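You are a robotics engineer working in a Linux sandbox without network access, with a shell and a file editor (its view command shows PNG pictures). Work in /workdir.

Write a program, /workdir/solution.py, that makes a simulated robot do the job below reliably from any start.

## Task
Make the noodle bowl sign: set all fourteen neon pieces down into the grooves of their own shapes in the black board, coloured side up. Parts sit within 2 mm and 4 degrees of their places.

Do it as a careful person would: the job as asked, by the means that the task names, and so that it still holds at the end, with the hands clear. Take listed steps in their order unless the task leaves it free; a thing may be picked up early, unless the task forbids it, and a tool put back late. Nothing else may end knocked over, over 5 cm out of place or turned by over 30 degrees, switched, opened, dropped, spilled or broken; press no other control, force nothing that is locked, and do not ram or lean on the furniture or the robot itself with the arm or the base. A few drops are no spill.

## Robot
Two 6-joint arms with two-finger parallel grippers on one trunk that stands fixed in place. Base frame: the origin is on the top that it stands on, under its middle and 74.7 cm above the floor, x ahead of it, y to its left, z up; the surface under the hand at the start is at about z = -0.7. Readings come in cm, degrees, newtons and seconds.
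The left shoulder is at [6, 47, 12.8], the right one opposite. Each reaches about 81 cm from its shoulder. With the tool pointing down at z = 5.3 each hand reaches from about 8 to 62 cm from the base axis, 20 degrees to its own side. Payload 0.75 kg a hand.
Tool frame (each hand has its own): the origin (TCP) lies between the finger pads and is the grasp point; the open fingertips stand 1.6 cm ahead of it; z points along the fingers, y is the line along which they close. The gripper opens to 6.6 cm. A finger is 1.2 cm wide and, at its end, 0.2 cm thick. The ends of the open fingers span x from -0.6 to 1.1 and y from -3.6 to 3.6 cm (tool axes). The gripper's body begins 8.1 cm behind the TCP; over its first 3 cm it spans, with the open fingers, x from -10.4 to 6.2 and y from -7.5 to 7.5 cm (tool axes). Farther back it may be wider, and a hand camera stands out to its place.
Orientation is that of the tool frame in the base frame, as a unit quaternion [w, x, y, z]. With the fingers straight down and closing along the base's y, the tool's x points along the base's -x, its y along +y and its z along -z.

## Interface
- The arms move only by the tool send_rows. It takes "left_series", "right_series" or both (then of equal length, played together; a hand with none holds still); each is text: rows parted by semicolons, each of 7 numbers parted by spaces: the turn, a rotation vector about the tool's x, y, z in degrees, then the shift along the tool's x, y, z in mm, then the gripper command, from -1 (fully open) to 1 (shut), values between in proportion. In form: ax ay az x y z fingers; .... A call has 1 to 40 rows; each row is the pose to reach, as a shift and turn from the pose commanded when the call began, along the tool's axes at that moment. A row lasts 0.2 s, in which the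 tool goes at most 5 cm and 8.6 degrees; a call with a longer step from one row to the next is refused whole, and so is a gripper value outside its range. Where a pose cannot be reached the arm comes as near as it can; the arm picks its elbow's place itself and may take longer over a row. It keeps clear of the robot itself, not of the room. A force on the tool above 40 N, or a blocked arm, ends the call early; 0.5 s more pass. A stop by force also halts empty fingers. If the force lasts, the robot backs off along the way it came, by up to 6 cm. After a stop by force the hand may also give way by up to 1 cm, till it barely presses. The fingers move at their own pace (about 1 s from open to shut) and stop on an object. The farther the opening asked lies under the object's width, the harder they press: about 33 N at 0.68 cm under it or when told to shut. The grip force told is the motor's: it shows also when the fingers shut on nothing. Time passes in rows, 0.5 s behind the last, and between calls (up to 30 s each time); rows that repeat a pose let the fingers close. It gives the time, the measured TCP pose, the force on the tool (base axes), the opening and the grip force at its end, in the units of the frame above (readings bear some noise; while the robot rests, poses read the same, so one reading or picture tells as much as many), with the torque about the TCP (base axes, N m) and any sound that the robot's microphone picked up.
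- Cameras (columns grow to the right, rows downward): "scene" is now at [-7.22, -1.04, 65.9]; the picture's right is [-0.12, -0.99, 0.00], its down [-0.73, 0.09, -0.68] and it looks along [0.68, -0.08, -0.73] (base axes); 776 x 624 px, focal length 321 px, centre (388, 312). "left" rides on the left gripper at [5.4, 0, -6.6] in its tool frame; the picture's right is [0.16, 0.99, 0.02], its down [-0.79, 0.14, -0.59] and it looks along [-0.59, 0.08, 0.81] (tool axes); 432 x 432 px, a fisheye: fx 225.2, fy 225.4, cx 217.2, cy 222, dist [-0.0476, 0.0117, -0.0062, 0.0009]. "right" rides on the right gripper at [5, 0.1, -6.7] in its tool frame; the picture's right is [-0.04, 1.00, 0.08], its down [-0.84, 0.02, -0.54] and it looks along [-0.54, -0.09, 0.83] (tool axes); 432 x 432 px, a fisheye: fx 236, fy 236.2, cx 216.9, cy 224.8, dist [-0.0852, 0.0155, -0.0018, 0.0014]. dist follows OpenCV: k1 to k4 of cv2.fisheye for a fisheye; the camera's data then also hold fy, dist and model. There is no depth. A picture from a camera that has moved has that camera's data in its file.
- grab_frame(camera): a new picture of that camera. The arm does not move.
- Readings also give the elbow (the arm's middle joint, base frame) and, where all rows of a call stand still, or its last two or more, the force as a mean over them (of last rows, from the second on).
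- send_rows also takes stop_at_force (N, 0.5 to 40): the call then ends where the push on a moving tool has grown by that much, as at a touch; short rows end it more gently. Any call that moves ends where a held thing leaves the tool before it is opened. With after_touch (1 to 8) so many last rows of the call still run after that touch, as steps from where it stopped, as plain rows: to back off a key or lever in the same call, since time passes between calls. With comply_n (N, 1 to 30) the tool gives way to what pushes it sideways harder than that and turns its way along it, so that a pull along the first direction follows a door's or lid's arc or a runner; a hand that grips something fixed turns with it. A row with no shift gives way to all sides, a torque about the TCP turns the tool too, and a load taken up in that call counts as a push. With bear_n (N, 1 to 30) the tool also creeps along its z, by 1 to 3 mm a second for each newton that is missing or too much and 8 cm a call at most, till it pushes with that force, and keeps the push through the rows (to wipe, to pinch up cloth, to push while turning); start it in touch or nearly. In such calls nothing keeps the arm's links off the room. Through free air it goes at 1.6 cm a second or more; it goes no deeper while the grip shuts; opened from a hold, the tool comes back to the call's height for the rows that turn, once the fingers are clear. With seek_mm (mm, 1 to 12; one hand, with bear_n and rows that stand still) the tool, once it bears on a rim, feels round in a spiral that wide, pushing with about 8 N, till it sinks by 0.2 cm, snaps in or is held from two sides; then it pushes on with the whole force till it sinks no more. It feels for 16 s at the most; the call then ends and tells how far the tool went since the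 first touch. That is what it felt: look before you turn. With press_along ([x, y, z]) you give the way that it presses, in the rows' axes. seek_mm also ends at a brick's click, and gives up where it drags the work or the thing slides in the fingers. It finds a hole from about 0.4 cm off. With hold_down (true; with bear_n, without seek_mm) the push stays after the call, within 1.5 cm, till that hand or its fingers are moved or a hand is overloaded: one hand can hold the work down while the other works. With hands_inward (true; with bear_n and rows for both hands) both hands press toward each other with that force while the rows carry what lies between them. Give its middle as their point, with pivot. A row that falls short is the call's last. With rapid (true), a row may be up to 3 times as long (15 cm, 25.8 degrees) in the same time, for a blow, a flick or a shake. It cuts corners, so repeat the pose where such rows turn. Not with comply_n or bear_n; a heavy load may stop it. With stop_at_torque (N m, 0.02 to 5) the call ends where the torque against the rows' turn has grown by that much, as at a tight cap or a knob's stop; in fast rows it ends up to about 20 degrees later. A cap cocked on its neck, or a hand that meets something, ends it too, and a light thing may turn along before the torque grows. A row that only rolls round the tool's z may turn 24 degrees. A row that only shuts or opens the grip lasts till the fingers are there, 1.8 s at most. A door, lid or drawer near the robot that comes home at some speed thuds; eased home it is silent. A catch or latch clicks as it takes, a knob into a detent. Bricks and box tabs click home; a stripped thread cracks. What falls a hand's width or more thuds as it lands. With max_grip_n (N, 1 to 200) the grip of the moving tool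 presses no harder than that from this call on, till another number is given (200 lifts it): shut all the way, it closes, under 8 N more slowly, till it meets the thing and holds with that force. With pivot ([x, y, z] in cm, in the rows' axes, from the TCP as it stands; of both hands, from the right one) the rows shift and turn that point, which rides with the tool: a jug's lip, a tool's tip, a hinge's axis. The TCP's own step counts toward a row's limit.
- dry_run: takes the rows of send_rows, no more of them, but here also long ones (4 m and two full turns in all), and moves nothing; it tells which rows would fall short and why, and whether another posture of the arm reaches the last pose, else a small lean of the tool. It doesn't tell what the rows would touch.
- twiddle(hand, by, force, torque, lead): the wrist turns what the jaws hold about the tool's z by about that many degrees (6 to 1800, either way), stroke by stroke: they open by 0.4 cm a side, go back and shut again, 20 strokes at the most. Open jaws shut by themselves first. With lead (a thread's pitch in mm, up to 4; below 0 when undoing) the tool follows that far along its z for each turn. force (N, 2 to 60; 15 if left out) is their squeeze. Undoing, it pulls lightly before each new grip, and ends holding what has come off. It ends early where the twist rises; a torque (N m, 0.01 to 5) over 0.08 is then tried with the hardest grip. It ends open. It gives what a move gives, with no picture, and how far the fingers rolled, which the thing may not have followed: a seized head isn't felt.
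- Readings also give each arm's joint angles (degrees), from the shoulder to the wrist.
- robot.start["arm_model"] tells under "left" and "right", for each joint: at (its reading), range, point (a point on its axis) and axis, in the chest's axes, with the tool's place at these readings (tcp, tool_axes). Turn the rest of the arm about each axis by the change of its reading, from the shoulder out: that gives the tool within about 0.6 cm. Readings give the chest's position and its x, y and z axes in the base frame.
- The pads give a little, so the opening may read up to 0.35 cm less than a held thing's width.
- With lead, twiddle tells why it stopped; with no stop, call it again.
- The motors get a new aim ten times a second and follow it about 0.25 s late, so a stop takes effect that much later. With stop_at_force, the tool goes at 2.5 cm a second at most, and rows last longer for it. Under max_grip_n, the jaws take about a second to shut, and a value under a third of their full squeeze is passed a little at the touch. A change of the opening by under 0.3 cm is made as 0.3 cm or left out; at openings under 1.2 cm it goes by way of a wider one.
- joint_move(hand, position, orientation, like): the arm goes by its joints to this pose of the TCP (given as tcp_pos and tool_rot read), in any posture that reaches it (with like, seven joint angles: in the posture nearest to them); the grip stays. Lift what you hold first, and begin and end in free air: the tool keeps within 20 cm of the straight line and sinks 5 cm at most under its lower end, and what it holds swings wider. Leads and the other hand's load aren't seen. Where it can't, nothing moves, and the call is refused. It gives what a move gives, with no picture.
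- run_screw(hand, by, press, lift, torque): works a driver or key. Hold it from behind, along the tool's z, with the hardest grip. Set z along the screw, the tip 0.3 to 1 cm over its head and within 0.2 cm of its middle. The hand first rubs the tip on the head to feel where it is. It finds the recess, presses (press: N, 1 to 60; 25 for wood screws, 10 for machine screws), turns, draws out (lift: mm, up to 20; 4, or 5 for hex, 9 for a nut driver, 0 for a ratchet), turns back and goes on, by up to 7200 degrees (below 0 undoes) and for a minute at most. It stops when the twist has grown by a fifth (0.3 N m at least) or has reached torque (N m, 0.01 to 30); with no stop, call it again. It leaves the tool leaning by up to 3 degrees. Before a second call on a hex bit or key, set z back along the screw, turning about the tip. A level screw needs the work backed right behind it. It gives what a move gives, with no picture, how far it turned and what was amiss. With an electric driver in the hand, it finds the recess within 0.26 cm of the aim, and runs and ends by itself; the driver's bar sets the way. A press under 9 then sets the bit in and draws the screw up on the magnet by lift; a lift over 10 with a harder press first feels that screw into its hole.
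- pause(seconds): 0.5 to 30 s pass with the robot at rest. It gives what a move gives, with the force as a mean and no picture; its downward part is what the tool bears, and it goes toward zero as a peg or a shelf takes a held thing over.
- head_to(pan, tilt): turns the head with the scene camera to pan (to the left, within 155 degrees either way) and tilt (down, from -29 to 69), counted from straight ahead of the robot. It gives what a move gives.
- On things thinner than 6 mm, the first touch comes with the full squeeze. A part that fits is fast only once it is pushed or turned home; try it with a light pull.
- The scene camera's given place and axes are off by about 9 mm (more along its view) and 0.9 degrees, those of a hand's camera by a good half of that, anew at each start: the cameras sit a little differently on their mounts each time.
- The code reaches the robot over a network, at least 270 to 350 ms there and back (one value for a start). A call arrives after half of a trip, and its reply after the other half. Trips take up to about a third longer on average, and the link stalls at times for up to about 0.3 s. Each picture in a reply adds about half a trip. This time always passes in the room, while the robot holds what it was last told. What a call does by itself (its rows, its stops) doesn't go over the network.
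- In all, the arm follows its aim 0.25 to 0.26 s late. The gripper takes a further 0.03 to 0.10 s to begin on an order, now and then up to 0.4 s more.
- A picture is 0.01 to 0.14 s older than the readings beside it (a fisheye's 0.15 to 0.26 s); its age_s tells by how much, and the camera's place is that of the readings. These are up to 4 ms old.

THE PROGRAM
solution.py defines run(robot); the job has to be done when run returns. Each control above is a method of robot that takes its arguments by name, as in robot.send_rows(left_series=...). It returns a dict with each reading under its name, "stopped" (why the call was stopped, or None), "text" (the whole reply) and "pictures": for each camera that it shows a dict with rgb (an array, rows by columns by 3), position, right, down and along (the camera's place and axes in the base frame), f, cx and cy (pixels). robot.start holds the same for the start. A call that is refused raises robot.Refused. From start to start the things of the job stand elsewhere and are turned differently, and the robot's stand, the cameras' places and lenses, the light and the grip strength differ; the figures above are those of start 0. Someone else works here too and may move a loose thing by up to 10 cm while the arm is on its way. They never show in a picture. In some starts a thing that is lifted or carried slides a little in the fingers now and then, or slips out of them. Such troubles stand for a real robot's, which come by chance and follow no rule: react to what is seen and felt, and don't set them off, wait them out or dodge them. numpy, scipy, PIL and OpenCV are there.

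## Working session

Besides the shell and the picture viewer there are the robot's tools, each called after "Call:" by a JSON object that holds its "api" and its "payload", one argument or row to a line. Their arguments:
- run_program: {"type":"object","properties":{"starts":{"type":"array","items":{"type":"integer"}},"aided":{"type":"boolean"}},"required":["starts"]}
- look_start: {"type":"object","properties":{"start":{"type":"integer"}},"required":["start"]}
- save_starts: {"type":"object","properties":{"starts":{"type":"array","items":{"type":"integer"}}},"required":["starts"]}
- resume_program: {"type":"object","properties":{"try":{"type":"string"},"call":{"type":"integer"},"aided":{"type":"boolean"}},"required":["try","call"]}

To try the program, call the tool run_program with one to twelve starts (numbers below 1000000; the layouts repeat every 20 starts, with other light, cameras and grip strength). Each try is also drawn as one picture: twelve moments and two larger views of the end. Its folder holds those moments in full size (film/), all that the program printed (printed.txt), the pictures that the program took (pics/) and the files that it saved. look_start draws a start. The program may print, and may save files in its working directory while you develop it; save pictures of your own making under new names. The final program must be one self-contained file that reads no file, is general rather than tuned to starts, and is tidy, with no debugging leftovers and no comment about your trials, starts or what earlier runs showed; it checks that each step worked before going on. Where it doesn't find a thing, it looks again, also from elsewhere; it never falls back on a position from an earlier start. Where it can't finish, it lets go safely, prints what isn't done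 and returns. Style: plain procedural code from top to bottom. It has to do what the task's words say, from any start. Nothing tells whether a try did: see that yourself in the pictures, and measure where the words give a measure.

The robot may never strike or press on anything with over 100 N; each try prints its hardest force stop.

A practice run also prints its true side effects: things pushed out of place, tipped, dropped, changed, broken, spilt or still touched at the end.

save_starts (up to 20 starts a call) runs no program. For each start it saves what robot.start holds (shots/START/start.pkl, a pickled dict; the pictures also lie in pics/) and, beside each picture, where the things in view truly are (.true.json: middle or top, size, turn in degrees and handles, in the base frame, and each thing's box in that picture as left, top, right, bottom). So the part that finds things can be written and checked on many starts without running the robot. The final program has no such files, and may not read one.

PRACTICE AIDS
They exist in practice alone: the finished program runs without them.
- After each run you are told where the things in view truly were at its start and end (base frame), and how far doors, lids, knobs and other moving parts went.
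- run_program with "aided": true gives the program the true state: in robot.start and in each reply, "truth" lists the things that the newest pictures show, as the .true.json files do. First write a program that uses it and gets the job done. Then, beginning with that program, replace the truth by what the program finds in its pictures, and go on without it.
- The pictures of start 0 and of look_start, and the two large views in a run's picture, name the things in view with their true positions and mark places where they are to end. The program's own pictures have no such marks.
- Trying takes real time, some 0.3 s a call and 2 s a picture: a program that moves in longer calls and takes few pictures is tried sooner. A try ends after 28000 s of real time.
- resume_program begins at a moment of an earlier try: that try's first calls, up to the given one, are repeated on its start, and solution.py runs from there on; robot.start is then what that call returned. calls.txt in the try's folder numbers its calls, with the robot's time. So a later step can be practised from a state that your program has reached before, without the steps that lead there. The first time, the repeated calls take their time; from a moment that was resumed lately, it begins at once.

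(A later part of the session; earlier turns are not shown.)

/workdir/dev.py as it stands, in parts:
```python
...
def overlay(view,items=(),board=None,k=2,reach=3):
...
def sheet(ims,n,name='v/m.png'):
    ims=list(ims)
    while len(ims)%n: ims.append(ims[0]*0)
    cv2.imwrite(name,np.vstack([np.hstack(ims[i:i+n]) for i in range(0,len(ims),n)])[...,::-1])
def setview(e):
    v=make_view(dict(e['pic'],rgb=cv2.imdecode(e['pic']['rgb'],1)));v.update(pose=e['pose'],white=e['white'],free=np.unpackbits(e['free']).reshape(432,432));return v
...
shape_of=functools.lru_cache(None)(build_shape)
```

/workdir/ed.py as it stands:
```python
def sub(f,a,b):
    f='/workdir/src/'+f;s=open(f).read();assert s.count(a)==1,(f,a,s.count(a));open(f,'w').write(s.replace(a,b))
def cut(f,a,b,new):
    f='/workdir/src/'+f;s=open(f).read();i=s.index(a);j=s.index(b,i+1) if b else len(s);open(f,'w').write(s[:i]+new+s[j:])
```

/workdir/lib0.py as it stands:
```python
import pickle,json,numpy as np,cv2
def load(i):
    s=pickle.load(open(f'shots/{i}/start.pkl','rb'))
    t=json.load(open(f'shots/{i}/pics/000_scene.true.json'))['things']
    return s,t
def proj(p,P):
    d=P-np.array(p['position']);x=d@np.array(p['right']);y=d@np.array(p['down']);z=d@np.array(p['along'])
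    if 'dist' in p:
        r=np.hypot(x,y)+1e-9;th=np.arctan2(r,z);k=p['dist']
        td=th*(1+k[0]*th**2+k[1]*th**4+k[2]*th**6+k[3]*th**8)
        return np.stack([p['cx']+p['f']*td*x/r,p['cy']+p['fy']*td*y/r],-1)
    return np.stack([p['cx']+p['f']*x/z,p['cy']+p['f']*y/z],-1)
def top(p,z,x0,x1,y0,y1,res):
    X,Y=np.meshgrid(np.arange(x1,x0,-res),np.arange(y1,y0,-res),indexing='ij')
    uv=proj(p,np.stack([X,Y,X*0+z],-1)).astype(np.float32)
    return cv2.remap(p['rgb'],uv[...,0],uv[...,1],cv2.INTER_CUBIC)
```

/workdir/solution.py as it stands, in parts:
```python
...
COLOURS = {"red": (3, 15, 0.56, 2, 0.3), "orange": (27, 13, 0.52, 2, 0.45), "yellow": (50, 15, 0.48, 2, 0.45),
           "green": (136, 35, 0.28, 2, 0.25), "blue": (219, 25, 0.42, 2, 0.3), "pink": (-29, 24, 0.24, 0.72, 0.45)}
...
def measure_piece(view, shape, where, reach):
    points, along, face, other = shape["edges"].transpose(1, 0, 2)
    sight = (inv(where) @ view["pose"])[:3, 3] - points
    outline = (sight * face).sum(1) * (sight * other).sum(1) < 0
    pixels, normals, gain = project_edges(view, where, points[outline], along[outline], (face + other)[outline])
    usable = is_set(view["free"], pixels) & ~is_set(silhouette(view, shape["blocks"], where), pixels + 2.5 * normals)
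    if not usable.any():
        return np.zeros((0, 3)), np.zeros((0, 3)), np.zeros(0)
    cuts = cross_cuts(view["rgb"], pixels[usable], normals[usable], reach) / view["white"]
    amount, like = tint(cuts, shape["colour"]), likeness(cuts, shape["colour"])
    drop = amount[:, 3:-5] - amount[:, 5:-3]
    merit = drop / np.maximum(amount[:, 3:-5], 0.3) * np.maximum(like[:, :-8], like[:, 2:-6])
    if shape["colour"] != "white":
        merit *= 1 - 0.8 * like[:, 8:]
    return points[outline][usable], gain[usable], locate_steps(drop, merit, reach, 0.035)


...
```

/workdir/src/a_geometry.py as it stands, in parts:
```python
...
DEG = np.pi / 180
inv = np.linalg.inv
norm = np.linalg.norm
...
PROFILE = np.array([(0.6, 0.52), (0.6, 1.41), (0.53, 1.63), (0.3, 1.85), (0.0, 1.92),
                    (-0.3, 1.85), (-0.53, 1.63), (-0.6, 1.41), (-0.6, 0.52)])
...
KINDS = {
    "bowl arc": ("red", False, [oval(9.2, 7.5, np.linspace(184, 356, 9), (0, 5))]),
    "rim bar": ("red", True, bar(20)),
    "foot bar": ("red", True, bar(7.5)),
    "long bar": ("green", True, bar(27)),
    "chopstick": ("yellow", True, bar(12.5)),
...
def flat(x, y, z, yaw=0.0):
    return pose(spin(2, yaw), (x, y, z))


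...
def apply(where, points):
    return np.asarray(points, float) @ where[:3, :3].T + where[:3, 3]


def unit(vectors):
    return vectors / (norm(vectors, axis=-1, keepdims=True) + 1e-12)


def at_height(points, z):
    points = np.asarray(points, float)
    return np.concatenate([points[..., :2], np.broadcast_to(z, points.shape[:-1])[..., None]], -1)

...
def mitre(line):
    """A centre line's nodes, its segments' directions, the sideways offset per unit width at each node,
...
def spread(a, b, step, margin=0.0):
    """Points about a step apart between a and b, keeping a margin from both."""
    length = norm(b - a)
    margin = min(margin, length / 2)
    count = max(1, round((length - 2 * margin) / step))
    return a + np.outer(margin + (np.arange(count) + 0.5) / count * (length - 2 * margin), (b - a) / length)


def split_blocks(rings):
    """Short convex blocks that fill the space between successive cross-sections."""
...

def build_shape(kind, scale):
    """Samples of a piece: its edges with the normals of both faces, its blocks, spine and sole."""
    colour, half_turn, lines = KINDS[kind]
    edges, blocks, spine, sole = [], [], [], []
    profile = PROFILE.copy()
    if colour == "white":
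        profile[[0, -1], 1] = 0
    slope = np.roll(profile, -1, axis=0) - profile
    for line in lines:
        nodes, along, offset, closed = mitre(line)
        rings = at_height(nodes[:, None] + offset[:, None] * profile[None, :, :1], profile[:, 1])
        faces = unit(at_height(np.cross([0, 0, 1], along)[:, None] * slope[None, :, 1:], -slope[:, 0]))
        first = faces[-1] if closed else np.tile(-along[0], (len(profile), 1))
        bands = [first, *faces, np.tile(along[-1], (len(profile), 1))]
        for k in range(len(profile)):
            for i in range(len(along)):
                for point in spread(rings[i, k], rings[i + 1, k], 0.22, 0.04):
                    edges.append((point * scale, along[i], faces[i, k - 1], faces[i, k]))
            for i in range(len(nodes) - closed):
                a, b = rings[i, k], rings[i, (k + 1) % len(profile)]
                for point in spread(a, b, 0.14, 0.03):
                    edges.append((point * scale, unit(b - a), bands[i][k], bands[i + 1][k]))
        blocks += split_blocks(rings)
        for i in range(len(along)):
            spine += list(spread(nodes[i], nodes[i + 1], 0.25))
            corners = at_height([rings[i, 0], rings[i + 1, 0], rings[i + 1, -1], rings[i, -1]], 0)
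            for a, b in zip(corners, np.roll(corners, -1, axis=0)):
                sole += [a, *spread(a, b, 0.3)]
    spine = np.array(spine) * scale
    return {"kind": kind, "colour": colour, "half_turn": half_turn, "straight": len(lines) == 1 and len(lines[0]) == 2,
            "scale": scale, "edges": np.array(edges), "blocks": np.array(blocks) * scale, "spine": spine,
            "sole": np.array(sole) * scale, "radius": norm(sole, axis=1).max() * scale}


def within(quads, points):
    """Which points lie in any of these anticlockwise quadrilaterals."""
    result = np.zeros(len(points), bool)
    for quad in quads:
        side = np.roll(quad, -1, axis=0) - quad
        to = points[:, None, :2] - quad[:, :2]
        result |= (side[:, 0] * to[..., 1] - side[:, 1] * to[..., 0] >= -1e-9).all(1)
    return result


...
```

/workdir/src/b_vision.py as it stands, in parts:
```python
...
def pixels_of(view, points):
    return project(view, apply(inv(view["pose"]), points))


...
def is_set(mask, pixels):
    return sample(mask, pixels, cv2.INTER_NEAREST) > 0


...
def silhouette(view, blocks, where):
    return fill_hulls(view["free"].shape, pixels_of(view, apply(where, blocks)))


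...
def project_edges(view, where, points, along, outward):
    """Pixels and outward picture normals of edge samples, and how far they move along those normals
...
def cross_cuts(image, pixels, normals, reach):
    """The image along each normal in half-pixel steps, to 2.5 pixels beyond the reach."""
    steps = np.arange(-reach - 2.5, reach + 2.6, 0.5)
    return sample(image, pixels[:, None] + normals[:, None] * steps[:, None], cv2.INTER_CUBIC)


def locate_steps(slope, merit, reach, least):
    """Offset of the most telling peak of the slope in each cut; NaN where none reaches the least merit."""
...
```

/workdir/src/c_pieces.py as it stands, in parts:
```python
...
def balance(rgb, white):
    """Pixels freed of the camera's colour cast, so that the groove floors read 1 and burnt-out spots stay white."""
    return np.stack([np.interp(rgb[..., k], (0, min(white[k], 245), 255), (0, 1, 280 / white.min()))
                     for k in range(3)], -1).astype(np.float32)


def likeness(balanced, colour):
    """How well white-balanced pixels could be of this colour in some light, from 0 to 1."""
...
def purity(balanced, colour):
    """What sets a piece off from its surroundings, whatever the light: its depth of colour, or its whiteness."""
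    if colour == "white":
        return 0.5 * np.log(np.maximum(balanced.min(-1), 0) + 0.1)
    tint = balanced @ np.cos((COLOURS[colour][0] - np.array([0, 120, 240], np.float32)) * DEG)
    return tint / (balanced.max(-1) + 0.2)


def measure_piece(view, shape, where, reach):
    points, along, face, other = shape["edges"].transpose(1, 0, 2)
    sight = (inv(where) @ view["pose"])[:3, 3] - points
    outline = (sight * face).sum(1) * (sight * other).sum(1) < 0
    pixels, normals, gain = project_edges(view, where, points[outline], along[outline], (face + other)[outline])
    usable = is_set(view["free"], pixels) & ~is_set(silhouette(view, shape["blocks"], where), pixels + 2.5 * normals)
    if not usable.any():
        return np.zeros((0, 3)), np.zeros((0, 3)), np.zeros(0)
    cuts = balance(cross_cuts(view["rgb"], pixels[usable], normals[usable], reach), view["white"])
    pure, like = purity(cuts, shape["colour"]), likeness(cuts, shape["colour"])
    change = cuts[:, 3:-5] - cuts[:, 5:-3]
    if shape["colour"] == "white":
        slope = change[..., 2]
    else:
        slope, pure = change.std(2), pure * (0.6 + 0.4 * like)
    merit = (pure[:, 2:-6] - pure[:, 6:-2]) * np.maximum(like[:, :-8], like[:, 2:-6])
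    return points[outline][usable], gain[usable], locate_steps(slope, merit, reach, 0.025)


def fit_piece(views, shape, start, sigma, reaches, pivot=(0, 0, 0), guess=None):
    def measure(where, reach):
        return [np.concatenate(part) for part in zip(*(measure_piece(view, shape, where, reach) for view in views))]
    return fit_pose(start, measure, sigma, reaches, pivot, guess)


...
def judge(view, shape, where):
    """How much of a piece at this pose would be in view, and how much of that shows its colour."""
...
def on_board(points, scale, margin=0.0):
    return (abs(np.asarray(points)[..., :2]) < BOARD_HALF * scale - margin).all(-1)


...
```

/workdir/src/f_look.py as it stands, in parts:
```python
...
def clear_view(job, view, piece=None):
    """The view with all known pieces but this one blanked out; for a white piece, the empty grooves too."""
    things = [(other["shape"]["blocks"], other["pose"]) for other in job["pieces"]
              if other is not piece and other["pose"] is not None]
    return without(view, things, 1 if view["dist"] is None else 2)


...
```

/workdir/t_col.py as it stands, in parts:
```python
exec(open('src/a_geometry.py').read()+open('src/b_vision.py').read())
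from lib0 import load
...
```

View /workdir/v/m.png

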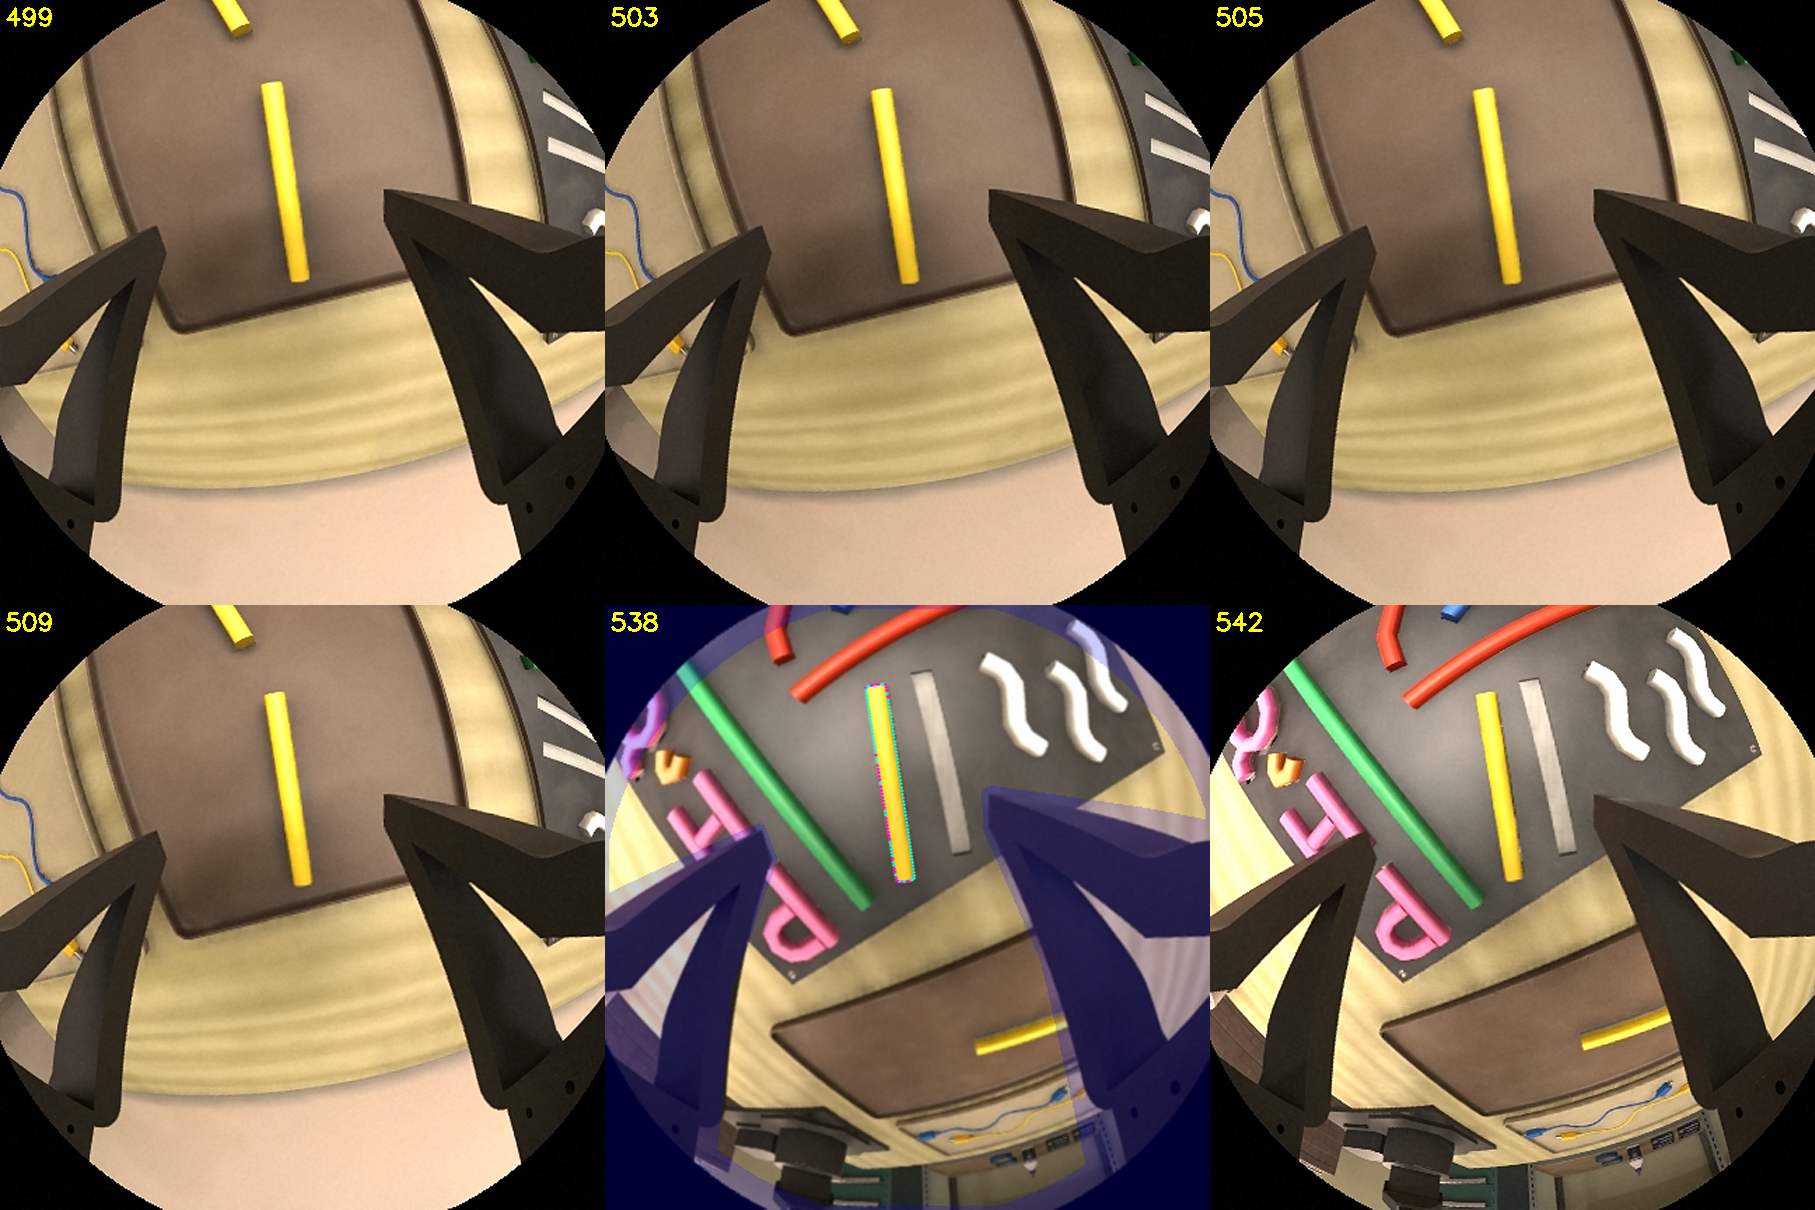

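```bash
cd /workdir && cat > t_var.py <<'EOF'
import dev
from dev import *
cv2.setNumThreads(1)
def mk(var):
    def measure_piece(view, shape, where, reach):
        points, along, face, other = shape["edges"].transpose(1, 0, 2)
        sight = (inv(where) @ view["pose"])[:3, 3] - points
        outline = (sight * face).sum(1) * (sight * other).sum(1) < 0
        pixels, normals, gain = project_edges(view, where, points[outline], along[outline], (face + other)[outline])
        usable = is_set(view["free"], pixels) & ~is_set(silhouette(view, shape["blocks"], where), pixels + 2.5 * normals)
        if not usable.any():
            return np.zeros((0, 3)), np.zeros((0, 3)), np.zeros(0)
        raw=cross_cuts(view["rgb"], pixels[usable], normals[usable], reach)
        cuts = balance(raw, view["white"])
        pure, like = purity(cuts, shape["colour"]), likeness(cuts, shape["colour"])
        src = cuts if var[0]=='b' else raw/view['white']
        change = src[:, 3:-5] - src[:, 5:-3]
        if shape["colour"] == "white":
            slope = change[..., 2] if var[1] in 'st' else change.mean(2)
        else:
            pure = pure * (0.6 + 0.4 * like)
            slope = change.std(2) if var[1]=='s' else norm(change,axis=2) if var[1]=='n' else np.hypot(change.std(2),.4*change.mean(2)) if var[1]=='m' else change@np.cos((COLOURS[shape['colour']][0] - np.array([0, 120, 240], np.float32)) * DEG)
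        merit = (pure[:, 2:-6] - pure[:, 6:-2]) * np.maximum(like[:, :-8], like[:, 2:-6])
        return points[outline][usable], gain[usable], locate_steps(slope, merit, reach, 0.025)
    return measure_piece
VARS=sys.argv[1:]
def one(f):
    rng=np.random.default_rng(0);out=[]
    for e in pickle.load(open(f,'rb'))[::2]:
        if e['opening']<1: continue
        v=setview(e);c=v['pose'][:3,3]
        job={'pieces':[dict(shape=shape_of(k,e['scale']),pose=T,tilt=t) for k,T,t in e['P']]}
        for p in job['pieces']:
            T=p['pose'];sh=p['shape']
            if p['tilt']>2 or norm((T[:3,3]-c)[:2])>1.1*c[2]: continue
            seated=on_board(T[:3,3],e['scale']) and T[2,3]<-.3
            cv=clear_view(job,v,p)
            if judge(cv,sh,T)[0]<.6: continue
            T0=T@flat(*rng.normal(0,.12,2),rng.normal(0,.1),rng.normal(0,.1)/sh['radius'])
            for var in VARS:
                dev.measure_piece=mk(var)
                fit=fit_piece([cv],sh,T0,(0.6,0.6,0.25,2*DEG,2*DEG,8*DEG),(14,10,8,6,4,3,2,2))
                d=apply(fit['pose'],sh['spine']).mean(0)-apply(T,sh['spine']).mean(0)
                out.append((var,sh['colour'],fit['share'],norm(d[:2]),d[2],seated,e['run'],e['call'],sh['kind'],round(c[2])))
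    return out
from multiprocessing import Pool
with Pool(2) as p: R=sum(p.map(one,sorted(glob.glob('sets/*.pkl'))),[])
for col in sorted({r[1] for r in R}):
  for var in VARS:
    X=[r for r in R if r[1]==col and r[0]==var];a=np.array([r[2:6] for r in X]);s=a[:,3]>0
    print(col,var,len(a),'share',np.percentile(a[~s,0],[0,1,5,50]),np.percentile(a[s,0],[0,1,5,50]),'xy',np.percentile(a[~s,1],[50,90]),'z',np.percentile(a[~s,2],[5,50,95]),np.percentile(a[s,2],[5,50,95]))
EOF
time python3 t_var.py bs ps pt pn pm
```

```text
blue bs 93 share [0.67 0.69 0.76 0.89] [0.52 0.59 0.69 0.87] xy [0.22 0.45] z [-0.2  -0.02  0.13] [-0.3  -0.02  0.13]
blue ps 93 share [0.69 0.71 0.74 0.9 ] [0.67 0.68 0.7  0.88] xy [0.21 0.44] z [-0.19 -0.02  0.14] [-0.23 -0.01  0.14]
blue pt 93 share [0.71 0.71 0.74 0.91] [0.7  0.71 0.71 0.87] xy [0.22 0.45] z [-0.18 -0.03  0.13] [-0.24  0.    0.14]
blue pn 93 share [0.74 0.74 0.78 0.95] [0.57 0.61 0.66 0.92] xy [0.21 0.35] z [-0.05  0.05  0.22] [-0.1   0.07  0.19]
blue pm 93 share [0.74 0.74 0.77 0.96] [0.61 0.63 0.65 0.92] xy [0.21 0.4 ] z [-0.14  0.01  0.2 ] [-0.12  0.04  0.17]
green bs 68 share [0.84 0.85 0.87 0.98] [0.57 0.57 0.64 0.98] xy [0.24 0.4 ] z [-0.27 -0.14  0.06] [-0.39 -0.15  0.14]
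green ps 68 share [0.84 0.85 0.88 0.99] [0.56 0.63 0.81 1.  ] xy [0.24 0.4 ] z [-0.27 -0.14  0.08] [-0.39 -0.09  0.15]
green pt 68 share [0.82 0.85 0.91 0.98] [0.57 0.63 0.82 1.  ] xy [0.25 0.39] z [-0.27 -0.11  0.08] [-0.38 -0.09  0.15]
green pn 68 share [0.68 0.73 0.83 0.98] [0.68 0.68 0.7  0.91] xy [0.19 0.31] z [-0.24 -0.04  0.1 ] [-0.1   0.06  0.28]
green pm 68 share [0.73 0.78 0.85 0.99] [0.65 0.67 0.73 0.98] xy [0.18 0.4 ] z [-0.26 -0.07  0.1 ] [-0.19  0.04  0.29]
orange bs 86 share [0.68 0.69 0.7  0.86] [0.66 0.66 0.7  0.88] xy [0.19 0.37] z [-0.23 -0.03  0.15] [-0.22 -0.09  0.12]
orange ps 86 share [0.68 0.71 0.78 0.91] [0.63 0.66 0.85 0.94] xy [0.17 0.38] z [-0.17  0.04  0.19] [-0.14 -0.01  0.14]
orange pt 86 share [0.68 0.71 0.8  0.92] [0.66 0.67 0.82 0.93] xy [0.17 0.39] z [-0.17  0.06  0.19] [-0.14  0.02  0.14]
orange pn 86 share [0.71 0.72 0.74 0.85] [0.63 0.66 0.72 0.9 ] xy [0.17 0.37] z [-0.12  0.03  0.16] [-0.13  0.03  0.14]
orange pm 86 share [0.76 0.77 0.78 0.89] [0.63 0.66 0.79 0.94] xy [0.18 0.39] z [-0.13  0.04  0.17] [-0.13  0.01  0.14]
pink bs 261 share [0.6  0.67 0.71 0.85] [0.68 0.72 0.77 0.9 ] xy [0.17 0.29] z [-0.31 -0.05  0.2 ] [-0.18 -0.01  0.25]
pink ps 261 share [0.72 0.78 0.82 0.93] [0.84 0.85 0.87 0.96] xy [0.16 0.26] z [-0.06  0.11  0.23] [-0.04  0.15  0.3 ]
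pink pt 261 share [0.7  0.73 0.79 0.92] [0.75 0.8  0.88 0.95] xy [0.15 0.26] z [-0.08  0.12  0.27] [-0.06  0.14  0.29]
pink pn 261 share [0.54 0.55 0.58 0.75] [0.62 0.63 0.68 0.9 ] xy [0.16 0.28] z [-0.14  0.04  0.19] [0.05 0.12 0.25]
pink pm 261 share [0.56 0.61 0.65 0.83] [0.61 0.67 0.74 0.93] xy [0.16 0.27] z [-0.13  0.03  0.18] [-0.01  0.12  0.22]
red bs 218 share [0.41 0.62 0.77 0.98] [0.63 0.64 0.73 0.95] xy [0.25 0.43] z [-0.28 -0.01  0.25] [-0.23 -0.03  0.09]
red ps 218 share [0.83 0.85 0.91 0.99] [0.75 0.77 0.81 0.98] xy [0.25 0.43] z [-0.24  0.    0.27] [-0.12  0.01  0.17]
red pt 218 share [0.76 0.86 0.92 0.99] [0.77 0.78 0.8  0.99] xy [0.25 0.43] z [-0.24  0.01  0.26] [-0.12  0.01  0.17]
red pn 218 share [0.55 0.78 0.88 0.99] [0.65 0.75 0.86 0.98] xy [0.23 0.42] z [-0.18  0.05  0.24] [-0.07  0.05  0.21]
red pm 218 share [0.5  0.54 0.91 0.99] [0.85 0.86 0.89 1.  ] xy [0.24 0.42] z [-0.21  0.02  0.26] [-0.11  0.05  0.17]
white bs 273 share [0.37 0.42 0.47 0.69] [0.42 0.43 0.47 0.63] xy [0.26 0.52] z [-0.28 -0.03  0.18] [-0.27 -0.06  0.1 ]
white ps 273 share [0.34 0.41 0.48 0.73] [0.46 0.46 0.51 0.7 ] xy [0.26 0.54] z [-0.25 -0.    0.19] [-0.24 -0.04  0.13]
white pt 273 share [0.34 0.41 0.48 0.73] [0.46 0.46 0.51 0.7 ] xy [0.26 0.54] z [-0.25 -0.    0.19] [-0.24 -0.04  0.13]
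white pn 273 share [0.35 0.42 0.49 0.74] [0.46 0.47 0.51 0.71] xy [0.26 0.56] z [-0.25 -0.    0.19] [-0.25 -0.04  0.14]
white pm 273 share [0.35 0.42 0.49 0.74] [0.46 0.47 0.51 0.71] xy [0.26 0.56] z [-0.25 -0.    0.19] [-0.25 -0.04  0.14]
yellow bs 160 share [0.5  0.51 0.59 0.92] [0.78 0.78 0.8  0.98] xy [0.17 0.34] z [-0.26 -0.07  0.08] [-0.31 -0.1  -0.02]
yellow ps 160 share [0.57 0.6  0.7  1.  ] [0.97 0.97 0.98 1.  ] xy [0.17 0.32] z [-0.17  0.02  0.15] [-0.09 -0.01  0.06]
yellow pt 160 share [0.56 0.6  0.78 0.99] [0.97 0.97 0.97 1.  ] xy [0.17 0.32] z [-0.17  0.03  0.16] [-0.09 -0.01  0.06]
yellow pn 160 share [0.48 0.58 0.7  0.97] [0.74 0.75 0.79 0.97] xy [0.15 0.31] z [-0.11  0.    0.13] [-0.14  0.03  0.14]
yellow pm 160 share [0.58 0.59 0.68 1.  ] [0.96 0.96 0.96 1.  ] xy [0.16 0.32] z [-0.16 -0.    0.12] [-0.11 -0.01  0.05]
real	0m48.716s
user	1m20.372s
sys	0m0.421s
```

```bash
cd /workdir && python3 - <<'EOF'
from ed import *
sub('c_pieces.py','''    cuts = balance(cross_cuts(view["rgb"], pixels[usable], normals[usable], reach), view["white"])
    pure, like = purity(cuts, shape["colour"]), likeness(cuts, shape["colour"])
    change = cuts[:, 3:-5] - cuts[:, 5:-3]
''','''    cuts = cross_cuts(view["rgb"], pixels[usable], normals[usable], reach)
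    balanced = balance(cuts, view["white"])
    pure, like = purity(balanced, shape["colour"]), likeness(balanced, shape["colour"])
    change = (cuts[:, 3:-5] - cuts[:, 5:-3]) / view["white"]
''')
EOF
cat > t_white.py <<'EOF'
from dev import *
ims=[];col=sys.argv[1]
for f in sorted(glob.glob('sets/*.pkl')):
    got=[]
    for e in pickle.load(open(f,'rb')):
        if e['opening']<1: continue
        v=setview(e);c=v['pose'][:3,3]
        job={'pieces':[dict(shape=shape_of(k,e['scale']),pose=T,tilt=t) for k,T,t in e['P']]}
        for p in job['pieces']:
            T=p['pose'];sh=p['shape']
            if sh['colour']!=col or p['tilt']>2 or norm((T[:3,3]-c)[:2])>.8*c[2] or c[2]>19: continue
            cv=clear_view(job,v,p)
            if judge(cv,sh,T)[0]<.9: continue
            fit=fit_piece([cv],sh,T,(0.6,0.6,0.25,2*DEG,2*DEG,8*DEG),(10,8,6,4,3,2,2))
            im=overlay(cv,[(sh,fit['pose'])],k=2.2);m=(pixels_of(v,apply(T,[0,0,1]))*2.2).astype(int)
            im=cv2.getRectSubPix(im,(300,340),tuple(map(float,m)));cv2.putText(im,'%s %d %.2f'%(e['run'][9:],e['call'],fit['share']),(3,15),0,.5,(255,255,0),1)
            got.append((fit['share'],im))
    got.sort(key=lambda g:g[0])
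    if got: ims+=[got[0][1],got[len(got)//2][1]]
sheet(ims[:18],6)
EOF
python3 t_white.py white
```

```text
(no output)
```

View /workdir/v/m.png

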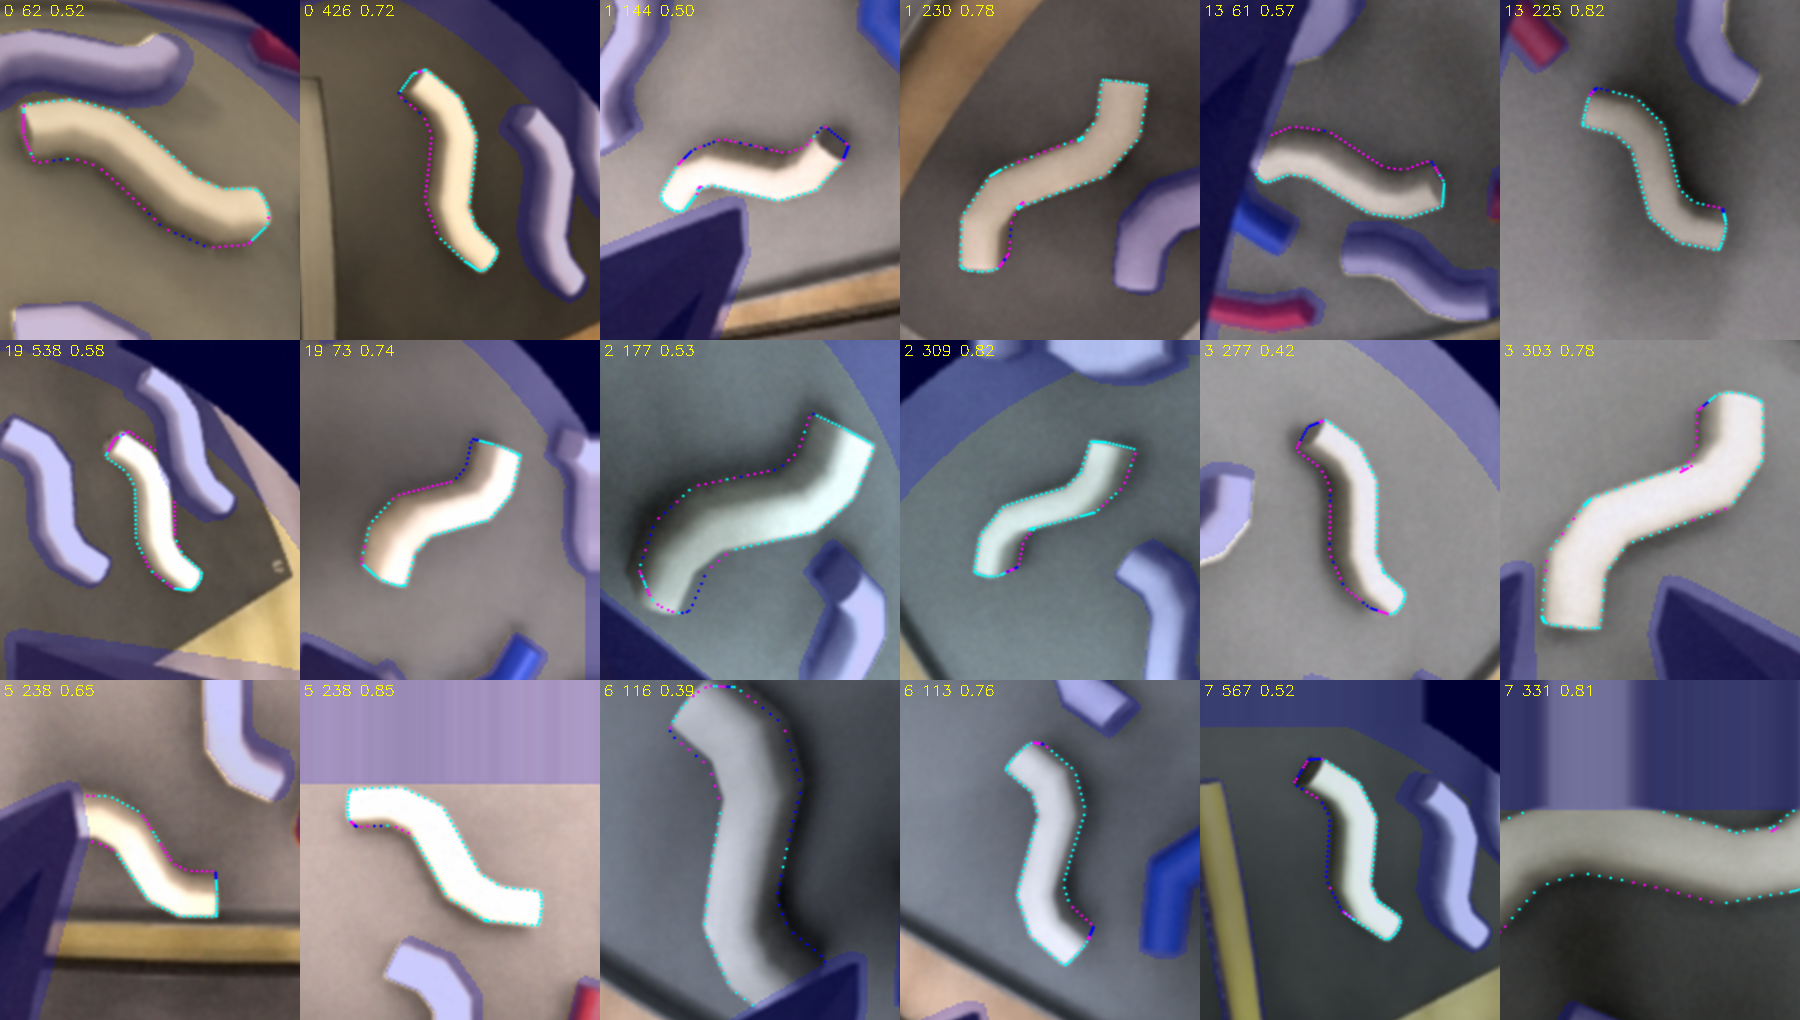

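```bash
cd /workdir && python3 - <<'EOF'
from ed import *
cut('a_geometry.py','def build_shape','def within','''def build_shape(kind, scale):
    """Samples of a piece: its edges with the normals of both faces, its blocks, spine and sole."""
    colour, half_turn, lines = KINDS[kind]
    edges, blocks, spine, sole = [], [], [], []
    slope, count = np.roll(PROFILE, -1, axis=0) - PROFILE, len(PROFILE)
    for line in lines:
        nodes, along, offset, closed = mitre(line)
        rings = at_height(nodes[:, None] + offset[:, None] * PROFILE[None, :, :1], PROFILE[:, 1])
        faces = unit(at_height(np.cross([0, 0, 1], along)[:, None] * slope[None, :, 1:], -slope[:, 0]))
        bands = [faces[-1] if closed else np.tile(-along[0], (count, 1)), *faces, np.tile(along[-1], (count, 1))]
        for k in range(count):
            for i in range(len(along)):
                for point in spread(rings[i, k], rings[i + 1, k], 0.22, 0.04):
                    edges.append((point * scale, along[i], faces[i, k - 1], faces[i, k]))
            for i in range(len(nodes) - closed):
                a, b = rings[i, k], rings[i, (k + 1) % count]
                for point in spread(a, b, 0.14, 0.03):
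                    edges.append((point * scale, unit(b - a), bands[i][k], bands[i + 1][k]))
        blocks += split_blocks(rings)
        for i in range(len(along)):
            spine += list(spread(nodes[i], nodes[i + 1], 0.25))
            corners = at_height([rings[i, 0], rings[i + 1, 0], rings[i + 1, -1], rings[i, -1]], 0)
            for a, b in zip(corners, np.roll(corners, -1, axis=0)):
                sole += [a, *spread(a, b, 0.3)]
    edges, sole = np.array(edges), np.array(sole) * scale
    if colour == "white":  # its shaded foot cannot be told from its shadow
        edges = edges[edges[:, 0, 2] > 1.2 * scale]
    return {"kind": kind, "colour": colour, "half_turn": half_turn, "scale": scale, "edges": edges,
            "blocks": np.array(blocks) * scale, "spine": np.array(spine) * scale, "sole": sole,
            "radius": norm(sole, axis=1).max()}


''')
EOF
grep -n '"straight"' src/*.py; python3 t_var.py ps | grep white; python3 t_white.py white
```

```text
white ps 273 share [0.85 0.88 0.94 1.  ] [0.96 0.96 0.98 1.  ] xy [0.21 0.41] z [-0.09  0.05  0.2 ] [-0.1   0.02  0.17]
```

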